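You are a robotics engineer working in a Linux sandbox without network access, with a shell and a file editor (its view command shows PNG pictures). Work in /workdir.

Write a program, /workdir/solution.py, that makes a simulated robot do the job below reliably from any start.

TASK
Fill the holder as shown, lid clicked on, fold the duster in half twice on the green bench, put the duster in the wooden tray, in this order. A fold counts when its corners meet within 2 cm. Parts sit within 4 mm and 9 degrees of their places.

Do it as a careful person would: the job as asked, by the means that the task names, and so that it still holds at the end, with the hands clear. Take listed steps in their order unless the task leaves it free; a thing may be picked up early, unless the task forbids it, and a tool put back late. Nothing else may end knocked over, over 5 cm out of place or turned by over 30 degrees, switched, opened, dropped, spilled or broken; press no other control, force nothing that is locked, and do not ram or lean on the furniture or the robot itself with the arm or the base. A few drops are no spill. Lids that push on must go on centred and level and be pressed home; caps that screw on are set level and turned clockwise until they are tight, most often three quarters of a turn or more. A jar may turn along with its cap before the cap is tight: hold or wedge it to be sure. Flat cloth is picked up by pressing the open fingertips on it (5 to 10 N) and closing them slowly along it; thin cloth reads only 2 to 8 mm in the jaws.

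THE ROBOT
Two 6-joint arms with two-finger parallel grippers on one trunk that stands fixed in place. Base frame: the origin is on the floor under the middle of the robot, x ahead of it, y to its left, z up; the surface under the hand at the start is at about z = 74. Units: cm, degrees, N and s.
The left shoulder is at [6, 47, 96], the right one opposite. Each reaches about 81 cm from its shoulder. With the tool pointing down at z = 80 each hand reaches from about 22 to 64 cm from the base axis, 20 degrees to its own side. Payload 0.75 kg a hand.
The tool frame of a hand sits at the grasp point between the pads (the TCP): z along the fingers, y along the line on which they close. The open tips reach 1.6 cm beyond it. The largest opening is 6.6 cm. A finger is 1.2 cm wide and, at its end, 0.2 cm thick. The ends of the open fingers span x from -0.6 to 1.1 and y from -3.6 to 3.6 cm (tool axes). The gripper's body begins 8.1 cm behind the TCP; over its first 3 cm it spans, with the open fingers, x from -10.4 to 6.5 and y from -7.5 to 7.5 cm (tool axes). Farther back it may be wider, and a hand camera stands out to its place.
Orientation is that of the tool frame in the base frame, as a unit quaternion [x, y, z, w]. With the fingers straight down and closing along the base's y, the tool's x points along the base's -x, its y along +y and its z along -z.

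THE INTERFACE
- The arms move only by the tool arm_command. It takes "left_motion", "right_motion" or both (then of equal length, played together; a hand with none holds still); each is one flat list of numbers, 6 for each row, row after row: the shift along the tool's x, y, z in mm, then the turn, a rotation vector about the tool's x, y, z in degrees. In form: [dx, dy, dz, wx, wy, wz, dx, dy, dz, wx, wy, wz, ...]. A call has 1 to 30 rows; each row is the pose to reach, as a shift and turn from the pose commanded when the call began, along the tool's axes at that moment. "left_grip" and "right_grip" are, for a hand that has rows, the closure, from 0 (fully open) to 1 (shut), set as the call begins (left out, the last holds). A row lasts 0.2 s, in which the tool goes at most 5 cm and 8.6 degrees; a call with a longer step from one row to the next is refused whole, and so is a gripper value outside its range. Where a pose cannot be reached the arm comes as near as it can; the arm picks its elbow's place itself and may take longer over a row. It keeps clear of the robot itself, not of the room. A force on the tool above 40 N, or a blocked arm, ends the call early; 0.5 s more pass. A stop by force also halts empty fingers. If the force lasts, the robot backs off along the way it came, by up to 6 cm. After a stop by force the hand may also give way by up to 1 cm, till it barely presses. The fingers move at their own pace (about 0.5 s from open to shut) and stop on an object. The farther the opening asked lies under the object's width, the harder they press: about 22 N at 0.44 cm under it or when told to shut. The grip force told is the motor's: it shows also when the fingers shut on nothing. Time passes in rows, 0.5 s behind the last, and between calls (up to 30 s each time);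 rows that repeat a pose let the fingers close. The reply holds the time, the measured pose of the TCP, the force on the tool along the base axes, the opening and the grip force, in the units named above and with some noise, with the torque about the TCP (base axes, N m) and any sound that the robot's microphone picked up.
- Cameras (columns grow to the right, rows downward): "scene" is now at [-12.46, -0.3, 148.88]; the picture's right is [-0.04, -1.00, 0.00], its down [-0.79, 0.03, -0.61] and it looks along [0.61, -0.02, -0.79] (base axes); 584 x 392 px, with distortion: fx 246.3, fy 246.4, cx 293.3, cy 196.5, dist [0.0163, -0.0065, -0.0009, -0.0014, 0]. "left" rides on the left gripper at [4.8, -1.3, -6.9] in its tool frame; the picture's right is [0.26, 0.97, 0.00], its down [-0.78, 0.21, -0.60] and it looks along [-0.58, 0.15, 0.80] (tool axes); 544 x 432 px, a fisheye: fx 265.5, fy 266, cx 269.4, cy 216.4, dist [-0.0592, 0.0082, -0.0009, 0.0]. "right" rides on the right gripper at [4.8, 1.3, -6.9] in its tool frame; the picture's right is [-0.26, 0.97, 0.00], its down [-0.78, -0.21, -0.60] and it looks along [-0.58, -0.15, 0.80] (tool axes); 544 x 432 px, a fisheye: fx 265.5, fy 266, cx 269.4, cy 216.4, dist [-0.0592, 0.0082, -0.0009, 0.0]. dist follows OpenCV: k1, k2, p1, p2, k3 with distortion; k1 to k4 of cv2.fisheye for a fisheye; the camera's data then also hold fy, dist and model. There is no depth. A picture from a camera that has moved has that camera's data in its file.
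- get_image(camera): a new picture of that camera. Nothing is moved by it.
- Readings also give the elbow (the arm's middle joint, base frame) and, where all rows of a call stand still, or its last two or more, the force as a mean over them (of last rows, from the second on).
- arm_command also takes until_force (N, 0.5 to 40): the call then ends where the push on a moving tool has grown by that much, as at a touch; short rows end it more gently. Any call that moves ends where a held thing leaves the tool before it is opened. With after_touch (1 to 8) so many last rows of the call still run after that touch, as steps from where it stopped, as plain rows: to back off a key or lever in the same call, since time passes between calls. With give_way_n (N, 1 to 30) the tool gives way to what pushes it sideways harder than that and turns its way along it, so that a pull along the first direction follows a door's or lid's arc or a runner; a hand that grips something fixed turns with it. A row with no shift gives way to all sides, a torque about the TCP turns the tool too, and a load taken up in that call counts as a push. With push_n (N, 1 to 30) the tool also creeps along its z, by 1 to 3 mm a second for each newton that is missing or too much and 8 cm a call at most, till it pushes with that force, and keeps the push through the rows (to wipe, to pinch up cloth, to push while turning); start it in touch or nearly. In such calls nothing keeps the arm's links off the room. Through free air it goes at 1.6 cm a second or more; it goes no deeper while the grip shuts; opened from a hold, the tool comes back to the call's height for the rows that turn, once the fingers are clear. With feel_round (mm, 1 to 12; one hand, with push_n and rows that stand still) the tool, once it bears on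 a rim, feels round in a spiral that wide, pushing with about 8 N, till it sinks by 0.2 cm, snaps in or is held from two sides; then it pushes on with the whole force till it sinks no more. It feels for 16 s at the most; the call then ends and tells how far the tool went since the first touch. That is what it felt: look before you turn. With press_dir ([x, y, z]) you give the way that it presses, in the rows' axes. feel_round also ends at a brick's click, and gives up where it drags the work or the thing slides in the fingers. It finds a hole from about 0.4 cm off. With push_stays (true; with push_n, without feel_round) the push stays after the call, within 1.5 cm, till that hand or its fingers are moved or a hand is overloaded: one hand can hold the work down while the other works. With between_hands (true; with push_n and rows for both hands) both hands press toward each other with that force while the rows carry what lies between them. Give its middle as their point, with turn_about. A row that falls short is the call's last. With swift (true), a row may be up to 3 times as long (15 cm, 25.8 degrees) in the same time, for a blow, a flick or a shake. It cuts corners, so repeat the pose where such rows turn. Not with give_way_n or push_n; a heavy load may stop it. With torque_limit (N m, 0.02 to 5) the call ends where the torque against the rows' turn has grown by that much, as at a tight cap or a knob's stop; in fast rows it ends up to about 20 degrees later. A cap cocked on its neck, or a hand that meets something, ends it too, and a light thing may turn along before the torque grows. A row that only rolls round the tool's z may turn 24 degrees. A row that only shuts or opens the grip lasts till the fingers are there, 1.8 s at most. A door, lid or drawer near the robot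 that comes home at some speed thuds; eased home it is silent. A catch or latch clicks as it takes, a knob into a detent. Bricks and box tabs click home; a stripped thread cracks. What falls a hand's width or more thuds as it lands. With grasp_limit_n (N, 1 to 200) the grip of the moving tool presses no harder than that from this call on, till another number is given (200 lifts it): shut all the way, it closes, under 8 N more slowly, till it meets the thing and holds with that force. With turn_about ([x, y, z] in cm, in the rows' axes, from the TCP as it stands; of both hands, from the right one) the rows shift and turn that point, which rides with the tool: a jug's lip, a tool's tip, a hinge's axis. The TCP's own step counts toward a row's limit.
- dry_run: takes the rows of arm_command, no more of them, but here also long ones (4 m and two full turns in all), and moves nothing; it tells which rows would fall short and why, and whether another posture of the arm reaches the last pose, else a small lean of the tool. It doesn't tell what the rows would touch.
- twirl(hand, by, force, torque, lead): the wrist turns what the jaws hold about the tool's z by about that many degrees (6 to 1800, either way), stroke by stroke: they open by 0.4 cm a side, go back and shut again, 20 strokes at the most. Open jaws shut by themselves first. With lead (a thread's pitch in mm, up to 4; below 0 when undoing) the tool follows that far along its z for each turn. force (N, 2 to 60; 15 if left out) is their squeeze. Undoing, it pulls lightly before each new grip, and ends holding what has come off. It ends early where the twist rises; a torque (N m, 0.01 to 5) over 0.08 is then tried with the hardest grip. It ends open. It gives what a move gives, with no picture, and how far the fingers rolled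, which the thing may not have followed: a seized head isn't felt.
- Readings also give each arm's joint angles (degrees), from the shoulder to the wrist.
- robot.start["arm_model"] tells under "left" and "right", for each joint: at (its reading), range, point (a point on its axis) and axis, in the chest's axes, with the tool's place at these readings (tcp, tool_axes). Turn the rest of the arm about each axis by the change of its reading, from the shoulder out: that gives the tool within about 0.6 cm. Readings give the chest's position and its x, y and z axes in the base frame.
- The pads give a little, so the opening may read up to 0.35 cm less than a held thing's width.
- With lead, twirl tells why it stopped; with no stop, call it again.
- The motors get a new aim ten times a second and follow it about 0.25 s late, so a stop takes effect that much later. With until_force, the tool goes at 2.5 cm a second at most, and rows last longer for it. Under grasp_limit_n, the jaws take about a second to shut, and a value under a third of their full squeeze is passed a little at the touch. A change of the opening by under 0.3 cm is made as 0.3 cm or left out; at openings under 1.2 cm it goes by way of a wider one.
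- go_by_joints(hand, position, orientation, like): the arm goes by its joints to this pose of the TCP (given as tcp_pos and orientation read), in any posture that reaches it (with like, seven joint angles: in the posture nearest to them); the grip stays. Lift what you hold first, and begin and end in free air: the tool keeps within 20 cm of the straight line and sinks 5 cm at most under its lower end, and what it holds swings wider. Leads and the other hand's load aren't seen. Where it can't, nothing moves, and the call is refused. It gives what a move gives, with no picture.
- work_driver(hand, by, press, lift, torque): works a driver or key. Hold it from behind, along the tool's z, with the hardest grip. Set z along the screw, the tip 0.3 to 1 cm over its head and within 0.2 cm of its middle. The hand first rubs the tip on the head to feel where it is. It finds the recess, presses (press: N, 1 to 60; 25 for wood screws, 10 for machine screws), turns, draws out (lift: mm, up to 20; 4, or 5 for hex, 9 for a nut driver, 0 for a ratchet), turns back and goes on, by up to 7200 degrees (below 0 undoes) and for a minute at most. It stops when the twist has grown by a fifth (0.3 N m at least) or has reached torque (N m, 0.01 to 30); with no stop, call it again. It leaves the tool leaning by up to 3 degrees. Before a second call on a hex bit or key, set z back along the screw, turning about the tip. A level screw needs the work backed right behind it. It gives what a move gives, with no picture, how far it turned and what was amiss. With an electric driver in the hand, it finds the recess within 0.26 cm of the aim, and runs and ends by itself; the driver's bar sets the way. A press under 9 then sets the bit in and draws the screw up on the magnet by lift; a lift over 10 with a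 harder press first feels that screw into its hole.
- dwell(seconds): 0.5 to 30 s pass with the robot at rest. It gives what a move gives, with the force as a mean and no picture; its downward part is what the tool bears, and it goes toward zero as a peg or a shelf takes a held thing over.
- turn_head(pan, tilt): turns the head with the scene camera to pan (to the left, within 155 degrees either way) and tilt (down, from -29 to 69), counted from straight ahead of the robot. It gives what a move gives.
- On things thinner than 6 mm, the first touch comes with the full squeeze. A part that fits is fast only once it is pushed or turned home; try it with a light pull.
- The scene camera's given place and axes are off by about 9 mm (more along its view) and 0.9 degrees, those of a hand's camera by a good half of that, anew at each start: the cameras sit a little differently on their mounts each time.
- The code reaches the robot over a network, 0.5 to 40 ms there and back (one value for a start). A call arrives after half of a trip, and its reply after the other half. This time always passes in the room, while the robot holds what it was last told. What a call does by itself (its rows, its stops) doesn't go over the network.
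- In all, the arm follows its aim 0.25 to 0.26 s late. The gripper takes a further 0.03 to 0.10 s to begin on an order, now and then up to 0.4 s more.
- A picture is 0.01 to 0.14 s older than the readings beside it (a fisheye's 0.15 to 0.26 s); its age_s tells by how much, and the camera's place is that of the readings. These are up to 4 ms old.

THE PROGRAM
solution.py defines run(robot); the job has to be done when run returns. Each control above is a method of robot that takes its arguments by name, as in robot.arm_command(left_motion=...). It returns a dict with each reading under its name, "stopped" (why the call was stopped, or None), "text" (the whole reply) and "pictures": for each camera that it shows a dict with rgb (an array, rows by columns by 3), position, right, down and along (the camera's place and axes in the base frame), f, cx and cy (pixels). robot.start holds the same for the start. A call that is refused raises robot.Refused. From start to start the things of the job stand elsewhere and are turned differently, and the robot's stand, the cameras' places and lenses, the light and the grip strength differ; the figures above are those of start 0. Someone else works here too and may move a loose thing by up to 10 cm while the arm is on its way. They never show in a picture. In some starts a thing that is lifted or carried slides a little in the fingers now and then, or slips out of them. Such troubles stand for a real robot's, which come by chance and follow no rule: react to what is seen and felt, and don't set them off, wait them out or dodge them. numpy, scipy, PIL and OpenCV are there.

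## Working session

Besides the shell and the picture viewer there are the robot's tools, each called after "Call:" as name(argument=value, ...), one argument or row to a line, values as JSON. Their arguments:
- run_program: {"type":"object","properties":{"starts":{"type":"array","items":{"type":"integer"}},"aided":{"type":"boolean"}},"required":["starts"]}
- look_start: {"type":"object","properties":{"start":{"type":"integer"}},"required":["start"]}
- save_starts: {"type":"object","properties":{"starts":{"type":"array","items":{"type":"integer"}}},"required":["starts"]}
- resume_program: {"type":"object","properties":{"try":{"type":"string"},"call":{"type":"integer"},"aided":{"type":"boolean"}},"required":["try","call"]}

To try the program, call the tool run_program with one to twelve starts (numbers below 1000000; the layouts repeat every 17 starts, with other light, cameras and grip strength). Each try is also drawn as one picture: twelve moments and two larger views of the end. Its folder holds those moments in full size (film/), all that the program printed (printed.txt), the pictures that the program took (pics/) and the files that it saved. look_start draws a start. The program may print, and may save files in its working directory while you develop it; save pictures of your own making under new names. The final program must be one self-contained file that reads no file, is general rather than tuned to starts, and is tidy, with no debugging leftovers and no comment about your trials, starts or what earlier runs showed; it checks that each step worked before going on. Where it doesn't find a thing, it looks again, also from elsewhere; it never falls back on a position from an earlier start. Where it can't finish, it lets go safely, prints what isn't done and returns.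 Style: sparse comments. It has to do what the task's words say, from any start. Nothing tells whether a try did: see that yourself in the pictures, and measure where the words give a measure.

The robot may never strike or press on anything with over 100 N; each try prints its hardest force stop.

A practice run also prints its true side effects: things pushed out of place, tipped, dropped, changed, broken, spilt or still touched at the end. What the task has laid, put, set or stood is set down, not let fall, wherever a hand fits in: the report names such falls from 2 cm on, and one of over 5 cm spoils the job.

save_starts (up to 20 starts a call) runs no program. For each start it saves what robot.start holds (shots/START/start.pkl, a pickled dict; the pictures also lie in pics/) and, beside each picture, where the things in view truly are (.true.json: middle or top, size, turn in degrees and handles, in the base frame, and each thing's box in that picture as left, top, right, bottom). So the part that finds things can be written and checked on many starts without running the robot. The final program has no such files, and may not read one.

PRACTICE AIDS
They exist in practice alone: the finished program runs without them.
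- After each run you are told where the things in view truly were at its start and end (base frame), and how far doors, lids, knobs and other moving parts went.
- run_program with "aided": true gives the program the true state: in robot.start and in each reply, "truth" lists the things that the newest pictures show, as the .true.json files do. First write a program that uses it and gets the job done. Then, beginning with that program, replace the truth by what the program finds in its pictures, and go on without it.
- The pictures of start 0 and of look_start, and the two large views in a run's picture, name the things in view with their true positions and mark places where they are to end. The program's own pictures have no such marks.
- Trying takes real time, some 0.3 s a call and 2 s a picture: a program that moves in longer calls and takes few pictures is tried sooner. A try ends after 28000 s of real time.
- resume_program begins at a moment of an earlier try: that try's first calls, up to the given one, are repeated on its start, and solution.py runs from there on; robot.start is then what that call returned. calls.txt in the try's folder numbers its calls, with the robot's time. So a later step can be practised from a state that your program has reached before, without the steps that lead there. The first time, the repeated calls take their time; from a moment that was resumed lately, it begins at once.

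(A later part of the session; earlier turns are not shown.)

View /workdir/pics/a.png

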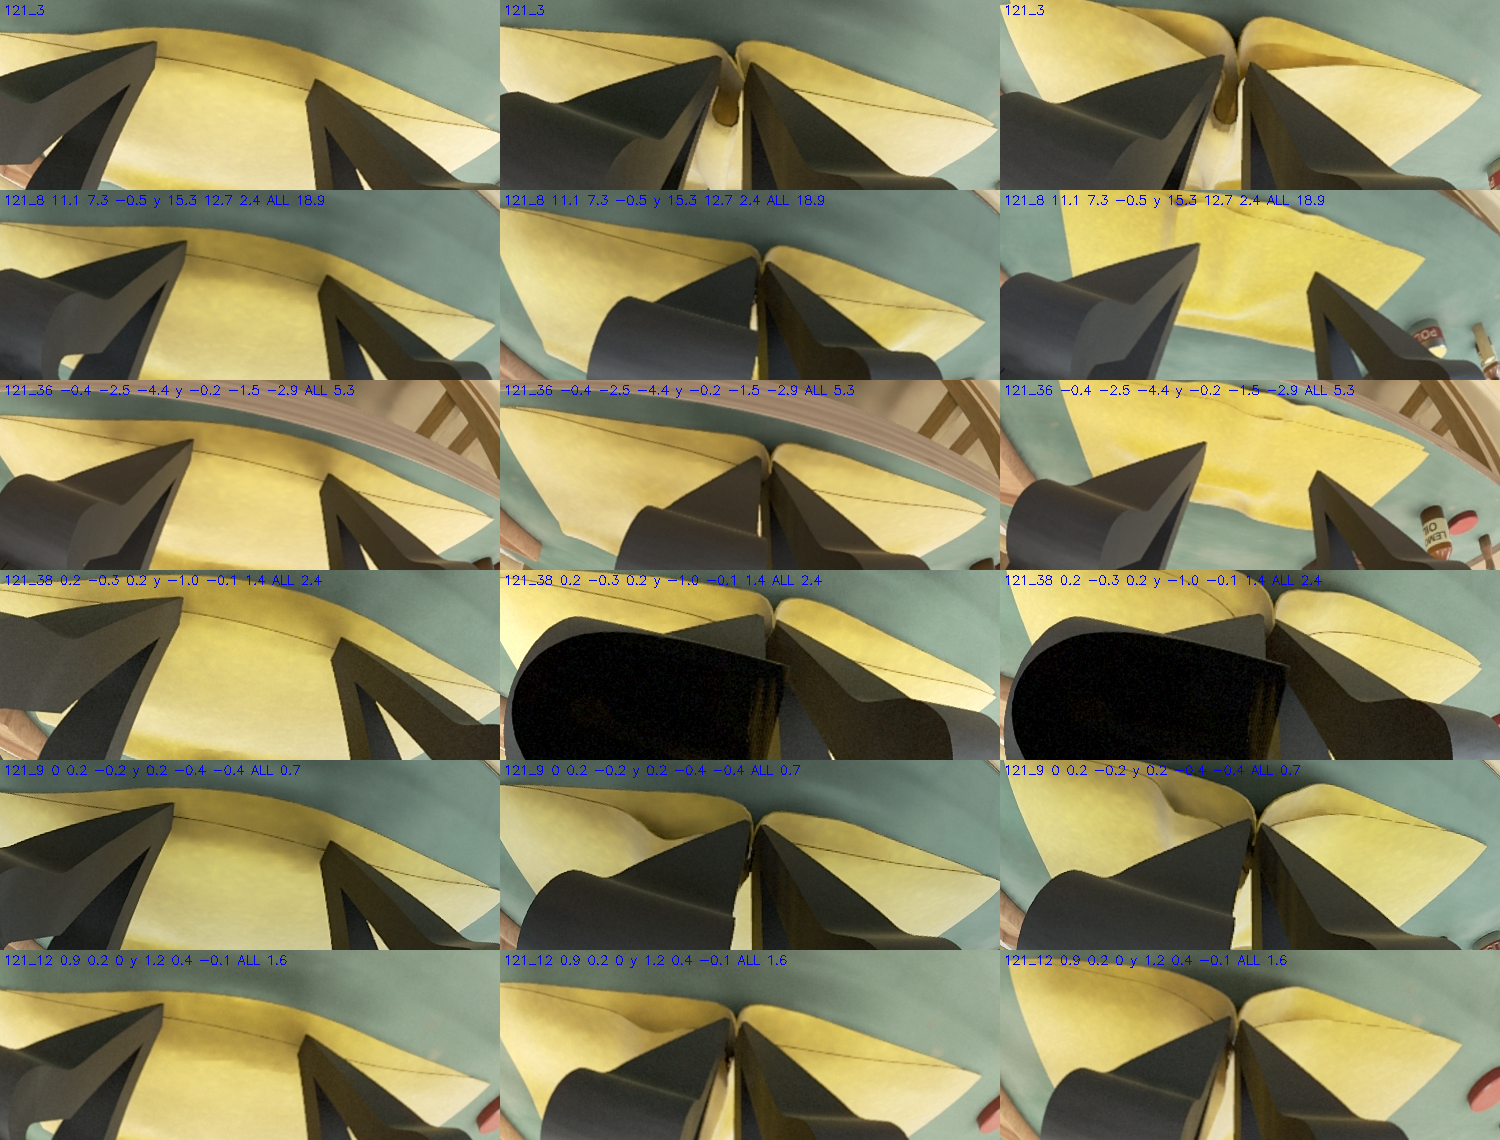

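```bash
cd /workdir; ls; wc -l src/*.py; cat src/fold.py
```

```text
anchor.py
ba.py
cal
camlib.py
colstat.py
crops.py
dbg.sh
errfit.py
fallback.py
fin.py
fric.py
grip.py
kin.py
last.sh
lb.sh
lc.sh
ld.py
lg.sh
lib.py
lib2.py
ma.sh
mb.sh
mf.sh
mk.sh
mont.py
mv.sh
mx.sh
o1.txt
o2.txt
pics
pk.py
prof.py
runs
s2.sh
shots
show.py
solution.py
src
start0
states
states_old
sum.sh
t1.py
t10.py
t11.py
t12.py
t13.py
t14.py
t15.py
t16.py
t17.py
t18.py
t19.py
t2.py
t20.py
t21.py
t22.py
t23.py
t24.py
t25.py
t26.py
t27.py
t28.py
t29.py
t3.py
t30.py
t31.py
t32.py
t33.py
t34.py
t35.py
t36.py
t37.py
t38.py
t39.py
t4.py
t40.py
t41.py
t42.py
t43.py
t44.py
t45.py
t46.py
t47.py
t48.py
t5.py
t50.py
t51.py
t52.py
t53.py
t54.py
t55.py
t56.py
t57.py
t58.py
t59.py
t6.py
t60.py
t61.py
t62.py
t63.py
t64.py
t65.py
t66.py
t67.py
t68.py
t69.py
t7.py
t70.py
t71.py
t8.py
t9.py
tab.py
tri.py
   228 src/cell.py
    99 src/cloth.py
    90 src/cloth_118.py
    53 src/cloth_old.py
   298 src/core.py
    92 src/dev.py
    25 src/e1.py
    16 src/e10.py
    33 src/e11.py
    29 src/e12.py
    51 src/e13.py
    55 src/e14.py
    21 src/e14_.py
    68 src/e15.py
    34 src/e15_.py
    75 src/e16.py
    13 src/e16_.py
     5 src/e17.py
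    43 src/e18.py
    45 src/e19.py
    23 src/e2.py
    16 src/e20.py
    29 src/e21.py
    16 src/e22.py
     5 src/e23.py
     5 src/e24.py
    31 src/e25.py
    24 src/e26.py
     4 src/e27.py
     3 src/e28.py
    13 src/e29.py
    24 src/e3.py
    14 src/e30.py
    24 src/e4.py
    43 src/e5.py
    39 src/e6.py
     9 src/e7.py
     7 src/e8.py
    16 src/e9.py
   288 src/fill.py
   451 src/fold.py
   314 src/fold_049.py
   319 src/fold_067.py
   408 src/fold_083.py
   422 src/fold_092.py
   412 src/fold_103.py
   430 src/fold_118.py
   223 src/fold_old.py
   238 src/g.py
    41 src/main.py
   101 src/survey.py
    25 src/t_.py
    20 src/t_all.py
    50 src/t_b1.py
    42 src/t_b2.py
    78 src/t_c.py
    21 src/t_cal.py
    40 src/t_cloth1.py
    24 src/t_fast.py
    16 src/t_fill.py
    17 src/t_fold.py
    17 src/t_hand.py
    24 src/t_model.py
    22 src/t_mot.py
    62 src/tow_t.py
     7 src/v1.py
     7 src/v2.py
     5 src/v3.py
   524 src/vision.py
    12 src/x.py
     4 src/x1.py
    15 src/x10.py
    23 src/x2.py
    28 src/x3.py
    33 src/x4.py
     3 src/x5.py
     3 src/x6.py
    22 src/x7.py
    27 src/x8.py
    16 src/x9.py
    16 src/x_.py
    21 src/y1.py
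    43 src/y2.py
  6632 total


PINCH = 4.5
INSET = 2.35
LOOKOUT = Pose(-10.5 * UP)
SLANTS = (0, -6, 5, 10, -10, 18, -18, 25, -25, 32, -32, 38, -38, 44, -44)
NEAREST = 21.5
SCOOP, BITE, LOW = 4.5, 2.2, 0.15
TILT = 28
HIGH = 7
V = dict(far=2.35, lean=25, past=0.9, ls=0.15, rs=0.3, heel=0.33, wide=5.5, t1=30)


def crease_between(left, right):
    """The frame of a fold line: midway between the spots, its y toward the left hand's."""
    return standing(*(left + right)[:2] / 2, heading(left - right) - 90)


def pinch_spots(edges, first=3.0, second=3.0):
    a, b = (edge.mean(0) for edge in edges)
    return np.array([a + first * unit(b - a), b + second * unit(a - b)])


def extents(corners):
    """The outline's length ahead and across."""
    sides = np.linalg.norm(corners - np.roll(corners, 1, 0), axis=1)
    return sides[::2].mean(), sides[1::2].mean()


class Folder:
    """Folds by pinching the fold line at both ends, lifting till the halves hang together and laying them down."""

    def __init__(self, cell):
        self.cell, self.rig = cell, cell.rig
        self.left, self.right = self.arms = cell.rig.arms
        self.hand, self.fist = hand_points(PINCH), hand_points(0.5)
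        self.side = self.brink = self.view = self.outline = None
        self.misses = self.overreaches = 0

    # ------------------------------------------------------------ planning

    def is_free(self, frame, xs, ys):
        """Whether this rectangle lies on the bench, clear of what stands there."""
        spots = frame(lattice(xs, ys, [0.0], 1.0))
        bench = sample(self.view.likeness("green yellow straw"), self.view.project(spots))
        near = spots[:, 0] < spots[:, 0].min() + 4
        return (bench[near] > 0.3).mean() > 0.97 and self.cell.clearance([Pose(1.5 * UP)], spots) > 0.8

    def workable(self, arm, tools, frames, *without):
        """Those of the tool poses, given in the frames, that the arm can keep through all of them."""
        body = self.hand[self.hand[:, 2] < -6]
        for tool in tools:
            poses = [frames[0] @ tool @ LOOKOUT] + [frame @ tool for frame in frames]
            hands = [self.hand] * 2 + [self.fist] * (len(poses) - 3) + [self.hand]
            if min(pose(body)[:, 2].min() for pose in poses) > BENCH + 1.3 and arm.spans(poses) and arm.keeps_to(poses) and \
                    all(self.cell.clearance([pose], hand, *without) > 1.3 for pose, hand in zip(poses, hands)):
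                yield tool

    def has_gap(self):
        """Whether the duster can hang between the robot and the bench."""
        return self.brink - 1.5 > NEAREST

    def stations(self, crease, landing):
        """The frames that the fold line passes from the bench up and round, and those on its way down."""
        drop = self.side / 2 - 2
        # The hem is drawn over the bench's edge, or else swept along the bench, so that all layers lie flat.
        x, z = (self.brink - 2.5, drop - 5) if self.has_gap() else (NEAREST, drop + 0.8)
        start, end = np.array([x - landing.p[0], 0, z]), np.array([drop - 2, 0, 4.0])
        down = [landing @ Pose(start + (end - start) * (t, 0, t ** 1.8)) for t in np.linspace(0, 1, 5)]
        over = down[0].at_height(BENCH + drop + 2.8)
        top = crease.shifted(4 * unit((over.p - crease.p) * (1, 1, 0))).at_height(over.p[2])
        return [crease, crease.shifted(6 * UP)] + [top.toward(over, share) for share in np.linspace(0, 1, 5)], down

    def plan_hands(self, spots, frames, layered=False):
        """Tool poses at two spots that keep the hands within reach and clear of each other through the frames."""
        axes = [[downward(side * yaw, lean) for lean in SLANTS for side in (1, -1)] for yaw in (-90, 90)]
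        if layered:
            axes[0] = [downward(-90, lean) for lean in (V['lean'], 15, 20, 25)]
        options = [self.workable(arm, [fingertips(spot, R) for R in choices], frames)
                   for arm, spot, choices in zip(self.arms, frames[0].inverse()(spots), axes)]
        firsts = [next(choices, None) for choices in options]
        if not all(firsts):
            return None
        options = [[first, *itertools.islice(choices, 8)] for first, choices in zip(firsts, options)]
        for ranks in sorted(itertools.product(*(range(len(choices)) for choices in options)), key=lambda r: (layered * r[0], sum(r))):
            pair = [choices[rank] for choices, rank in zip(options, ranks)]
            clouds = [[(tool @ back)(self.hand) for tool in pair] for back in (Pose(), LOOKOUT)]
            if all(cKDTree(a).query(b, distance_upper_bound=3.0)[0].min() > 1.9 for a, b in clouds):
                return {arm: frames[0] @ tool for arm, tool in zip(self.arms, pair)}

    def plan_fold(self, spots, landing, layered=False):
        return self.plan_hands(spots, sum(self.stations(crease_between(*spots), landing), []), layered)

    def plan_second(self, near, far):
        """The landing and the hands for a strip with these long edges."""
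        spots, quarter = pinch_spots([near, far], 1.2, INSET), self.side / 4
        if self.plan_hands(spots, [crease_between(*spots)], True):
            for landing in (standing(x, y) for x in max(29.8, self.brink + 1.9) + np.arange(0, 6, 1.5) for y in (-8, -10.5, -5, -13, -2)):
                if self.is_free(landing, (-1, 2 * quarter + 1), (-quarter - 1, quarter + 1)):
                    hands = self.plan_fold(spots, landing, True)
                    if hands and self.plan_tow(landing @ Pose((quarter + 0.3) * AHEAD), quarter, [TILT]):
                        return landing, hands

    def landings(self):
        """Places for the first fold that leave the second one within reach."""
        half = self.side / 2
        places = sorted(itertools.product(np.arange(28.6, 38, 0.75), np.arange(-11.5, 2, 0.75)), key=lambda p: np.hypot(p[0] - 30.9, p[1] + 5.5))
        for spare, landing in itertools.product((1.0, 0.5, 0.0), [standing(*place) for place in places]):
            # The strip never lands quite where it is meant to.
            slips = spare * np.array([[1, 1, 0], [-0.5, 0, 0]])
            if self.is_free(landing, (-0.8 - spare, half + 1), np.array([-1, 1]) * (half - 0.5 + spare)) and \
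                    all(self.plan_second(*(landing([[dx, half, 0], [dx, -half, 0]]) + slip for dx in (0.5, half))) for slip in slips):
                yield landing

    def shifts(self, corners):
        """The moves by which the duster could be drawn over the bench, the shortest first."""
        if not self.overreaches:
            yield 0 * AHEAD
        for shift in (turn([0, 0, way]) @ AHEAD * far for far in (3, 6, 9, 12) for way in (180, 155, 205, 135, 225, 90, -90, 0)):
            moved = corners + shift
            border = np.linspace(moved, np.roll(moved, 1, 0), 20).reshape(-1, 3)
            if self.cell.clearance([Pose(3 * UP)], border) > 0.5 and self.is_free(standing(*moved[:2].mean(0)[:2]), (1, 3), (-5, 5)):
                yield shift

    def plan_first(self, corners):
        """How far the duster must be drawn in first, the landing and the hands."""
        landings = list(itertools.islice(self.landings(), 2))
        for shift, landing in itertools.product(self.shifts(corners), landings):
            hands = self.plan_fold(pinch_spots([corners[[0, 3]], corners[[1, 2]]]) + shift, landing)
            if hands:
                return shift, landing, hands
        raise Trouble("the duster lies where the hands can't fold it")

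    def tow_paths(self, packet, spot):
        """Ways into the tray for a packet that is drawn by this spot and follows like a trailer."""
        tray, t = self.cell.tray, np.linspace(0, 1, 25)[:, None]
        axle = Pose(-0.16 * (self.side / 2) ** 2 / spot[0] * AHEAD)
        start = packet @ axle
        goals = [tray.pose @ standing(0, 0, yaw, 0) @ standing(V['past'], -1.0, 5, 0) @ axle for yaw in range(0, 360, 90)]
        course = tray.pose.p - packet.p if np.linalg.norm(tray.pose.p - packet.p) > 12 else start.R[:, 0]
        for goal in sorted(goals, key=lambda goal: -goal.R[:, 0] @ course)[:2]:
            bend = min(8.0, 0.3 * np.linalg.norm(goal.p - start.p))
            knots = np.array([start.p, start.p + bend * start.R[:, 0], goal.p - bend * goal.R[:, 0], goal.p])
            curve = np.hstack([(1 - t) ** 3, 3 * t * (1 - t) ** 2, 3 * t * t * (1 - t), t ** 3]) @ knots
            ways = np.hstack([(1 - t) ** 2, 2 * t * (1 - t), t * t]) @ np.diff(knots, axis=0)
            frames = [standing(*p[:2], heading(way)) @ axle.inverse() @ Pose(spot) for p, way in zip(curve, ways)]
            outside = np.minimum.accumulate([tray.depth_outside(tray.pose.inverse()(frame.p + 1.5 * UP)) for frame in frames])
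            rises = np.minimum(np.interp(outside, [1, 8], [HIGH, 1.2]), np.interp(np.linalg.norm(curve - goal.p, axis=1), [0, 7], [1.5, HIGH]))
            yield [frame.shifted(rise * UP) for frame, rise in zip(frames, rises)]

    def plan_tow(self, packet, front, tilts=(TILT, 20)):
        """The tool's poses to look from, to grip the last fold line at and to draw the packet into the tray."""
        tray, spot = self.cell.tray, np.array([front - BITE, -0.3, 0])
        for tilt, path, lean in itertools.product(tilts, self.tow_paths(packet, spot), (0, 10, 18, 25, 31, 36)):
            tipped = packet @ Pose(spot, turn([0, tilt, 0]))
            wide = tipped.shifted(LOW * UP + SCOOP / 2 * tipped.R[:, 0] * (1, 1, -1))
            # The hand leans to reach the packet and rights itself on the way.
            righted = [frame @ Pose(R=turn([min(1, i / 8) * min(0, 14 - lean), 0, 0])) for i, frame in enumerate(path)]
            frames = [packet @ Pose(spot), wide.shifted(3 * UP), wide, tipped] + righted
            for tool in self.workable(self.right, [fingertips(0, downward(90, lean))], frames, tray):
                poses = [frame @ tool for frame in frames]
                points = tray.pose.inverse()(np.concatenate([pose(hand_points(2.4)) for pose in poses]))
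                if (np.abs(np.abs(points[points[:, 2] < tray.height + 0.6, :2]).max(1) - tray.half[0] + 0.35) > 1.0).all():
                    return poses[0] @ LOOKOUT, poses[3], poses[4:]

    # ------------------------------------------------------------ seeing

    def survey(self, pan=0):
        self.rig.call("turn_head", pan=pan, tilt=52)
        self.view = self.cell.look()
        self.brink = self.brink or bench_edge(self.view)
        self.outline = Outline(self.view, self.cell.clutter())
        SNAP(self, "outline area %.0f ext %.1f %.1f" % (self.outline.area, *extents(self.outline.corners)), ())
        return self.outline

    def check_unmoved(self):
        if not Outline(self.cell.look(), self.cell.clutter()).lies_within(self.outline):
            raise Setback("the duster no longer lies where it lay")

    def find_rim(self, view, edge, inward, depth):
        """The frame on an edge midway between the borders on both sides, as they run at that depth."""
        outline, across = Outline(view, self.cell.clutter(), self.outline), np.cross(UP, inward)
        ends = [outline.crossing(edge.mean(0) + depth * inward, way) for way in (across, -across)]
        middles = [end - way * self.side / 2 for end, way in zip(ends, (across, -across)) if end is not None]
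        if len(middles) == 2 and np.linalg.norm(middles[0] - middles[1]) > 2.5:
            middles = [min(middles, key=lambda middle: abs((middle - edge.mean(0)) @ across))]
        rim = outline.crossing(np.mean(middles, 0), -inward, 2.5) if middles else None
        if rim is None or np.linalg.norm(rim - edge.mean(0)) > 3.5:
            raise Setback("the duster's edge is not where it should be")
        print("  rim", rim[:2], "ends", len(middles), np.ptp(np.array(middles) @ across))
        return standing(*rim[:2], heading(inward))

    def aim_at_layers(self, view, rim, tool):
        """The tool with its heel on the lower layer, which juts out, and its toe on the upper one."""
        lower, upper = layer_edges(view, rim, (-PINCH / 2, PINCH / 2))
        print("  band", lower, upper - lower)
        for less in (0, 3, 6, 9, 12):
            R = turn(less * rim.R[:, 1]) @ tool.R
            depths = np.maximum(upper - V['heel'] - 0.1, lower + 0.3)
            R = turn([0, 0, np.clip(np.degrees((depths[0] - depths[1]) / PINCH), -4, 4)]) @ R
            aim = Pose(rim(depths.mean() * AHEAD) - R @ HEEL, R)
            # The robot keeps off its own body by what its motors read.
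            if off_trunk(self.left.forward(self.left.joint_path([aim])[0])(self.hand)) > 1.0:
                print("  less", less) if less else None
                return aim
        raise Setback("the duster lies too near to the robot")

    def is_lifted(self, rim):
        """Whether the left hand's camera sees the bare bench under that part of the edge."""
        view = self.cell.look(self.left)
        tones = sample(view.tones, view.project(rim(lattice((0.4, 0.9), (-0.6, 0.6), [0.1], 0.15))))
        print("  lifted", (tones @ YELLOWNESS > 0.15).mean(), np.median(tones, 0))
        return (tones @ YELLOWNESS > 0.15).mean() < 0.7

    # ------------------------------------------------------------ handling

    def bear(self, arm, tool, force=7.0):
        """Sets both fingertips on the cloth evenly and presses with the shoulder and elbow, which keeps them level."""
        rig = self.rig
        rig.go(arm, tool.shifted(1.2 * UP), within=0.2)
        if arm.pose.gap(tool)[0] > 2.5:
            raise Setback(f"the {arm.side} hand can't get to the duster")
        goal, trim, extra = tool.shifted(0.2 * UP), np.zeros(6), 1.0
        for attempt in range(7):
            q = arm.joint_path([goal])[0]
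            pose, axes, points = arm.chain(q)
            lever = -np.cross(axes, pose.p - points)[:, 2]
            slack = DEAD_BAND * np.clip(lever / 8, -1, 1)
            lifted = arm.joint_path([goal.shifted(0.3 * UP)], q)[0] - slack
            load = extra * (lever * force / STIFFNESS + slack)
            rig.aim(arm, [lifted + trim] * (2 if attempt else 0) + [q + share * load + trim for share in (0.5, 0.8, 1, 1, 1)])
            tilt = np.degrees(np.arcsin(arm.pose.R[2, 1]))
            if 0.6 * force < arm.force[2] < 1.6 * force and abs(tilt) < 0.22:
                break
            goal = goal.at_height(arm.pose.p[2])
            extra += 0.2 * (int(arm.force[2] < 0.6 * force) - int(arm.force[2] > 1.6 * force))
            gain = np.cross(axes, tool.R[:, 1])[:, 2] * (0, 0, 0, 1, 1, 0)
            trim -= 0.8 * tilt * gain / (gain @ gain)
        print('   bear', attempt, arm.pose.p - tool.p, 'tilt', tilt, 'F', arm.force)

    def bear_on_layers(self, tool):
        """Bears on both layers with the left hand, its heel a hair short of the upper one's edge."""
        arm = self.left
        for attempt in range(4):
            self.bear(arm, tool)
            heel = standing(*arm.pose(HEEL)[:2], heading(-arm.pose.R[:, 0]), arm.pose(HEEL)[2] - 0.1)
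            lower, upper = np.array(layer_edges(self.cell.look(arm), heel @ Pose(-AHEAD), (-2, 2), 2.0)) - 1
            miss = upper.mean() - V['heel'] - 0.1 * self.misses
            print("  heel", lower, upper, heel.p[2] - BENCH)
            if attempt == 3 or abs(miss) < 0.12 + 0.03 * attempt or abs(miss) > 0.8 or lower.max() - miss > -0.3:
                return tool
            tool = tool.shifted(miss * heel.R[:, 0])

    def hover(self, tools):
        """Brings the hands over the duster, the right one from its own side."""
        self.rig.grip(self.arms, PINCH)
        self.cell.travel(self.left, tools[self.left], floor=84)
        self.cell.travel(self.right, tools[self.right].shifted(-10 * LEFT), floor=84)
        self.rig.go(self.right, tools[self.right])

    def withdraw(self):
        for arm in self.arms:
            for shift in (8 * UP, 5 * UP + 3 * unit(arm.shoulder - arm.pose.p)):
                if arm.pose.p[2] < BENCH + 9:
                    with suppress(NoWay):
                        self.rig.go(arm, arm.pose.shifted(shift), step=1.5)
        with suppress(NoWay):
            self.rig.together({arm: [arm.pose.shifted(2 * UP + 7 * unit(arm.shoulder * LEFT))] for arm in self.arms})
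        self.cell.park(*self.arms)

    def draw(self, corners, shift):
        """Slides the duster by pressing both hands on it behind its near edge."""
        inward, across = unit(corners[3] - corners[0]), unit(corners[0] - corners[1])
        shift = shift + unit(shift)
        for depth in (5, 7, 9, 11):
            spots = corners[:2].mean(0) + depth * inward + np.outer((10, -10), across)
            frame = crease_between(*spots)
            hands = self.plan_hands(spots, [frame, frame.shifted(shift), frame.shifted(shift + 10 * UP), frame.shifted(8 * UP)])
            if hands:
                self.hover({arm: tool.shifted(8 * UP) for arm, tool in hands.items()})
                self.rig.together({arm: [tool.shifted(1.5 * UP)] for arm, tool in hands.items()})
                self.check_unmoved()
                for arm, tool in hands.items():
                    self.bear(arm, tool, 5.0)
                self.rig.together({arm: [arm.pose.shifted(shift * share - 0.4 * UP) for share in (0.1, 1)] for arm in self.arms},
                                  step=0.7, pressing=True)
                return
        raise Trouble("the duster can't be drawn within reach")

    def trailing(self, arm, frame, tool, tilt):
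        """The tool in that frame, its fingers trailing by as much of tilt as the arm allows."""
        for angle in np.linspace(tilt, 0, 11):
            pose = frame @ Pose(R=turn([0, angle, 0])) @ tool
            if not angle or arm.spans([pose]) and arm.posture(pose) is not None and self.cell.clearance([pose], self.hand) > 1.3:
                return pose

    def carry(self, hands, frames, tilts=None):
        tilts = np.zeros((len(frames), 2)) if tilts is None else tilts
        goals = {arm: [self.trailing(arm, frame, hands[arm], tilt) for frame, tilt in zip(frames, column)]
                 for arm, column in zip(self.arms, np.transpose(tilts))}
        reply = self.rig.together(goals)
        return not reply["stopped"] and all(arm.pose.gap(goals[arm][-1])[0] < 2 and arm.width > 0.08 for arm in self.arms)

    def pinch(self, edges, hands, layered):
        """Pinches the fold line at both ends and lifts it a little; gives its frame and the tools in that frame."""
        rig = self.rig
        self.hover({arm: tool @ LOOKOUT for arm, tool in hands.items()})
        inward = unit(edges[1].mean(0) - edges[0].mean(0))
        views = [self.cell.look(arm) for arm in self.arms]
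        rims = [self.find_rim(*row) for row in zip(views, edges, (inward, -inward), (2.0, 6.5) if layered else (2.5, 2.5))]
        tools = {arm: fingertips(rim(INSET * AHEAD), hands[arm].R) for arm, rim in zip(self.arms, rims)}
        if layered:
            tools[self.left] = self.aim_at_layers(views[0], rims[0] @ Pose(V['ls'] * LEFT), hands[self.left])
            tools[self.right] = fingertips(rims[1]((V['far'], -V['rs'], 0)), hands[self.right].R)
            rig.grip(self.left, V['wide'])
            rig.go(self.left, tools[self.left].shifted(8 * UP))
        rig.together({arm: [tool @ Pose(-2.5 * UP)] for arm, tool in tools.items()})
        self.check_unmoved()
        if layered:
            tools[self.left] = self.bear_on_layers(tools[self.left])
        else:
            self.bear(self.left, tools[self.left])
        self.bear(self.right, tools[self.right])
        rig.grip(self.arms, 0, grasp_limit_n=30)
        SNAP(self, "pinched", ("left", "right") if layered else ())
        crease = crease_between(*(tool(FINGERTIP) for tool in tools.values()))
        hands = {arm: crease.inverse() @ tool for arm, tool in tools.items()}
        if self.carry(hands, [crease.shifted(3 * UP)]) and (not layered or self.is_lifted(rims[0])):
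            return crease, hands
        self.misses += layered and self.left.width > 0.08
        # Opening the fingers on the bench spreads the ridge out again.
        rig.together({arm: [tool.shifted(-0.3 * UP)] for arm, tool in tools.items()}, step=0.8, pressing=True)
        rig.grip(self.arms, OPEN)
        raise Setback("the duster is not in both hands")

    def fold(self, edges, landing, hands, layered):
        crease, hands = self.pinch(edges, hands, layered)
        up, down = self.stations(crease, landing)
        tilts = np.outer([0.3, 0.7, 1, 1, 1], (V['t1'], V['t1']))
        if layered:
            # Trailing fingers bend the layers less, so that the upper ones don't run long.
            tilts = np.outer([0.3, 0.7, 1, 1, 1], (25, 15)) if self.has_gap() else np.linspace((45, 45), (25, 15), len(down))
        try:
            held = self.carry(hands, up[1:])
            SNAP(self, "hanging", ())
            held &= self.carry(hands, down, tilts)
        finally:
            if max(arm.pose.p[2] for arm in self.arms) > BENCH + 9:
                self.carry(hands, down[-1:])
            self.rig.grip(self.arms, 3.3)
        self.carry(hands, [down[-1] @ Pose((1, 0, 4))])
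        if not held:
            raise Setback("the duster has slipped from a hand")

    def fold_first(self, corners):
        shift, landing, hands = self.plan_first(corners)
        print("plan", shift, landing.p, DESC(hands))
        if shift.any():
            self.draw(corners, shift)
        else:
            self.fold([corners[[0, 3]], corners[[1, 2]]], landing, hands, False)

    def fold_second(self, corners):
        for shift in self.shifts(corners):
            plan = self.plan_second(corners[:2] + shift, corners[2:] + shift)
            if plan:
                print("plan", shift, plan[0].p, DESC(plan[1]))
                return self.draw(corners, shift) if shift.any() else self.fold([corners[:2], corners[2:]], *plan, True)
        raise Trouble("the folded duster lies where the hands can't fold it again")

    def scoop(self, tool):
        """Slides one finger in under the fold while the other comes straight down, so that no layer is dragged."""
        rig, arm = self.rig, self.right
        across = tool.R[:, 1] * (1, 1, -1) * -np.sign(tool.R[2, 1])
        grips = {width: tool.shifted(LOW * UP + width / 2 * across) for width in np.linspace(SCOOP, 1.4, 5)}
        rig.go(arm, grips[SCOOP].shifted(3 * UP))
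        self.check_unmoved()
        rig.go(arm, grips.pop(SCOOP), step=1.0, within=0.15)
        for width, grip in grips.items():
            rig.go(arm, grip, right_grip=1 - width / OPEN)
        rig.grip(arm, 0, grasp_limit_n=30)

    def tow(self, packet):
        """Grips the packet by its last fold line, which is ahead in its frame, and draws it into the tray."""
        cell, rig, arm = self.cell, self.rig, self.right
        plan = self.plan_tow(packet, self.side / 4)
        if not plan:
            raise Trouble("the folded duster lies where the hand can't draw it into the tray")
        rig.grip(arm, SCOOP)
        cell.travel(arm, plan[0], floor=82)
        rim = Outline(cell.look(arm), cell.clutter(), self.outline, packet.p[2] + 1.0).crossing(packet.at_height(BENCH)(4.5 * AHEAD), packet.R[:, 0])
        if rim is None:
            raise Setback("the duster's fold line is not to be seen")
        lookout, grip, path = self.plan_tow(packet, packet.inverse()(rim)[0]) or plan
        print("tow", packet.p, packet.inverse()(rim)[0], DESC({arm: lookout}), np.degrees(np.arcsin(grip.R[2, 1])))
        cell.travel(arm, lookout, floor=82)
        self.scoop(grip)
        SNAP(self, "gripped", ("right",))
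        try:
            if arm.width < 0.08 or rig.go(arm, *path, step=2.0)["stopped"]:
                raise Setback("the folded duster is not in the hand")
            SNAP(self, "towed", ("right",))
        finally:
            rig.grip(arm, 2.4)

    # ------------------------------------------------------------ the steps

    def count_folds(self, outline):
        """How often the duster is folded, going by its outline."""
        shares = np.array(extents(outline.corners)) / self.side
        for folds, shape in enumerate(((1, 1), (0.5, 1), (0.5, 0.5))):
            if np.abs(shares / shape - 1).max() < 0.2 and outline.area > 0.8 * np.prod(shares * self.side):
                return folds
        raise Trouble("the duster lies rumpled")

    def fold_twice(self):
        self.side = max(extents(self.survey().corners)) + 0.2
        for _ in range(10):
            folds = self.count_folds(self.outline)
            if folds == 2:
                return
            try:
                self.fold_second(self.outline.box()) if folds else self.fold_first(self.outline.corners)
                self.overreaches = 0
            except NoWay as setback:
                print("  SETBACK", setback)
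                self.overreaches += 1
            except Setback as setback:
                print("  SETBACK", setback)
            self.withdraw()
            self.survey()
        raise Trouble("the duster can't be picked up")

    def stow(self):
        tray, yaw = self.cell.tray, 0.0
        for _ in range(2):
            corners = self.outline.corners
            inside = np.abs(tray.pose.inverse()(corners)[:, :2]).max()
            print("inside", inside, turn([0, 0, -yaw])[:2] @ (corners.mean(0) - tray.pose.p), wrap(heading(corners[3] + corners[2] - corners[0] - corners[1]) - heading(tray.pose.R[:, 0]), 90))
            if inside < tray.half[0] - 0.3:
                return
            sides = corners[[3, 2]] - corners[[0, 1]]
            yaw += wrap(heading(sides.sum(0) + np.cross(corners[0] + corners[3] - corners[1] - corners[2], UP)) - yaw, 90)
            try:
                self.tow(standing(*corners.mean(0)[:2], yaw))
                yaw = heading(self.right.pose.R[:, 1] * -1)
            except Setback as setback:
                print("  SETBACK", setback)
            self.withdraw()
            self.survey(-25)
        raise Trouble("the duster does not lie inside the tray")
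```

```bash
cd /workdir; cat src/cloth.py; cat src/main.py; cat mk.sh mf.sh fin.py
```

```text
# ---------------------------------------------------------------- the duster

FINGERTIP = np.array([0.3, 0.0, TIP])
HEEL = np.array([0.78, 0.0, TIP])
STIFFNESS = 700.0
YELLOWNESS = np.float32([-0.6, 1, 0])


class Outline:
    """The duster's border as one view shows it, taken as lying at the height z."""

    def __init__(self, view, others, known=None, z=BENCH + 0.15):
        spacing = 0.125 if known else 0.25
        xs, ys = np.arange(12, 90, spacing), np.arange(-76, 42, spacing)
        grid = np.dstack([*np.meshgrid(xs, ys), np.full((len(ys), len(xs)), z)])
        pixels = view.project(grid)
        seen = sample(view.free & (1 - covered(view, others)), pixels, cv2.INTER_NEAREST)
        warm, yellow = (seen * sample(tone, pixels) for tone in (view.tones[..., 0], view.tones @ YELLOWNESS))
        if known:
            hull = cv2.convexHull(((known.points[:, :2] - (xs[0], ys[0])) / spacing).astype(np.int32))
            inside = cv2.fillConvexPoly(np.zeros_like(seen), hull, 1)
            sure = seen & cv2.erode(inside, np.ones((33, 33), np.uint8)) > 0
            # Glare bleaches the yellow, but the duster stays redder than the bench and less red than wood.
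            own = max(np.median(warm[sure]) if sure.any() else 0, 0.12)
            mask = (warm > 0.5 * own) & (warm < 1.25 * own) & (yellow + 0.6 * warm > -0.02) | (warm > 0.5 * own) & (yellow > 0.2)
            mask &= cv2.dilate(inside, np.ones((49, 49), np.uint8)) > 0
        else:
            sure = (yellow > 0.27) & (sample(view.likeness("yellow"), pixels) > 0.5)
            mask = (yellow > 0.15) | (yellow > 0.07) & (sample(view.likeness("sheen"), pixels) > 0.5)
        mask = cv2.morphologyEx(mask.astype(np.uint8), cv2.MORPH_OPEN, np.ones((5, 5) if known else (3, 3), np.uint8))
        count, labels = cv2.connectedComponents(mask)
        votes = np.bincount(labels[sure & (mask > 0)], minlength=count)
        if votes.max() * spacing ** 2 < 15:
            raise Setback("the duster is not to be seen")
        mask = (votes > (0.02 if known else 0.99) * votes.max())[labels].astype(np.uint8)
        contours = cv2.findContours(mask, cv2.RETR_EXTERNAL, cv2.CHAIN_APPROX_NONE)[0]
        columns, rows = np.vstack(contours)[:, 0].T
        self.points = grid[rows, columns] * (1, 1, 0) + BENCH * UP
        self.clear = cv2.erode(seen, np.ones((7, 7), np.uint8))[rows, columns] > 0
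        self.area = sum(cv2.contourArea(contour) for contour in contours) * spacing ** 2
        centre, _, angle = cv2.minAreaRect(self.points[:, :2].astype(np.float32))
        local = standing(*centre, wrap(angle, 90)).inverse()(self.points)
        # Near left, near right, far right, far left.
        self.corners = self.points[[np.argmax(local @ (x, y, 0)) for x, y in ((-1, 1), (-1, -1), (1, -1), (1, 1))]]

    def box(self):
        """The corners, squared up along the far edge; that is a fold line, and straight."""
        a, b = self.corners[2:]
        frame = standing(*(a + b)[:2] / 2, heading(b - a) - 90)
        xs, ys, _ = frame.inverse()(self.points).T
        near = (np.abs(xs) < 2) & (np.abs(ys) < 0.35 * np.linalg.norm(b - a))
        frame = frame @ Pose(R=turn([0, 0, -np.degrees(np.polyfit(ys[near], xs[near], 1)[0])]))
        xs, ys, _ = frame.inverse()(self.corners).T
        return frame(np.c_[(xs + xs[[1, 0, 3, 2]]) / 2, (ys + ys[::-1]) / 2, np.zeros(4)])

    def lies_within(self, other):
        """Whether all that shows of the duster lies inside the other outline."""
        hull = cv2.convexHull(other.points[:, :2].astype(np.float32))
        return np.mean([cv2.pointPolygonTest(hull, (x, y), True) < -1.0 for x, y, _ in self.points[::3]]) < 0.03

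    def crossing(self, origin, way, width=1.5):
        """Where a ray from a point inside leaves the border for good; None where that is hidden."""
        rays = self.points - origin
        along = rays @ way
        near = (np.abs(np.cross(rays, way)[:, 2]) < width) & (along > 0)
        if near.any():
            near &= self.clear & (along > along[near].max() - 1.5)
        return origin + way * np.median(along[near]) if near.sum() > 3 else None


def layer_edges(view, frame, places, reach=4.0):
    """How far along the frame's x the lower and the upper layer begin, at these places along its y."""
    step = 0.05
    xs, ys = np.arange(-1.5, 3.5, step), np.arange(-reach, reach + 0.01, 0.1)
    pixels = view.project(frame(np.dstack([*np.meshgrid(xs, ys), np.full((len(ys), len(xs)), 0.1)])))
    warm = sample(view.tones[..., 0], pixels)
    lower = xs[np.argmax((warm > 0.5 * np.median(warm[:, -20:])) & (xs >= xs[warm.argmin(1), None]), 1)]
    lower = np.polyval(np.polyfit(ys, lower, int(reach)), ys)
    # The upper layer's edge shows as a thin dark line.
    light = np.log(sample(view.lens["rgb"][..., :2].astype(np.float32).sum(2), pixels) + 20)
    dark = np.minimum(np.roll(light, 4, 1), np.roll(light, -4, 1)) - light
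    dark[(xs < lower[:, None] + 0.3) | (xs > xs[-5])] = 0
    lines = [x + slope * ys for x in xs[20:-15] for slope in np.arange(-0.14, 0.15, 0.02)]
    scores = [dark[np.arange(len(ys)), np.clip(np.searchsorted(xs, line), 0, len(xs) - 1)].mean() for line in lines]
    upper = lines[np.argmax(scores)] if max(scores) > 0.022 else lower
    return np.interp(places, ys, lower), np.interp(places, ys, upper)


def bench_edge(view):
    """How far ahead the bench begins."""
    xs, ys = np.arange(12, 45, 0.25), np.arange(-20, 16)
    green = sample(view.likeness("green yellow"), view.project(np.dstack([*np.meshgrid(xs, ys), np.full((len(ys), len(xs)), BENCH)])))
    return xs[np.argmax(np.cumsum((0.5 - green).mean(0)))]


def fingertips(spot, R):
    return Pose(spot - R @ FINGERTIP, R)


# ---------------------------------------------------------------- the job

# Where a hand looks from: x, y and z from the landmark, yaw and lean.
RIGHT_AT_TRAY = [(-4, 0, 26, 0, -10), (-4, 10, 22, -40, 0), (-4, -10, 22, 40, 0), (0, 4, 20, -90, 0), (-16, 0, 16, 0, 15), (-4, 18, 16, -80, 20)]
RIGHT_AT_HOLDER = [(-8, -24, 16, 80, 25), (-16, -20, 18, 50, 25)]
LEFT_AT_HOLDER = OVERVIEW + [(-2, -4, 17, 80, 0), (-4, 4, 17, -60, 0)]
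LEFT_AT_TRAY = [(-8, 30, 18, -80, 25)]


def prepare(cell):
    rig = cell.rig
    cell.take_stock()
    cell.calibrate(rig.right, (cell.tray, RIGHT_AT_TRAY), (cell.holder, RIGHT_AT_HOLDER))
    cell.park(rig.right)
    return cell.calibrate(rig.left, (cell.holder, LEFT_AT_HOLDER), (cell.tray, LEFT_AT_TRAY))[:len(LEFT_AT_HOLDER)]


def work(cell, steps):
    """Does the job and strikes each step off the list."""
    Filler(cell).fill(prepare(cell))
    steps.pop(0)
    cell.park(cell.rig.left)
    folder = Folder(cell)
    folder.fold_twice()
    steps.pop(0)
    folder.stow()
    steps.pop(0)


def run(robot):
    cell = Cell(robot)
    steps = ["filling the holder", "folding the duster", "putting the duster in the tray"]
    try:
        work(cell, steps)
    except Trouble as trouble:
        print(f"Not done: {', '.join(steps)} ({trouble}).")
        with suppress(Trouble):
            cell.rig.grip(cell.rig.arms, OPEN)
            cell.park(*cell.rig.arms)
cd /workdir/src; cat core.py vision.py survey.py cell.py fill.py cloth.py fold.py main.py dev.py $1.py > ../solution.py; cd ..; python -c "import solution"
cd /workdir; (cat src/t_fast.py; [ -n "$2" ] && cat src/$2.py; echo "VARIANTS = $1") > src/t_.py; sh mk.sh t_
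import re, sys
src = ''.join(open('/workdir/src/%s.py' % n).read() for n in 'core vision survey cell fill cloth fold main'.split())
out = []
for l in src.split('\n'):
    s = l.strip()
    if s.startswith(('print(', 'SNAP(')) and 'Not done' not in s:
        if out[-1].strip().startswith('except') and 'SETBACK", setback)' in s: out[-1] = out[-1].replace(' as setback', ''); out.append(l[:len(l) - len(l.lstrip())] + 'pass')
        continue
    out.append(l)
src = '\n'.join(out)
m = re.search(r'^V = (dict\(.*\))\n', src, re.M)
if m:
    V = eval(m.group(1)); src = src.replace(m.group(0), '')
    src = re.sub(r"V\['(\w+)'\]", lambda k: repr(V[k.group(1)]), src)
open('/workdir/solution.py', 'w').write(src)
assert not re.search(r'SNAP|DEV\(|DESC|robot\.n\b|V\.get', src)
compile(src, 'solution.py', 'exec')
print(len(src.split('\n')), 'lines')
```

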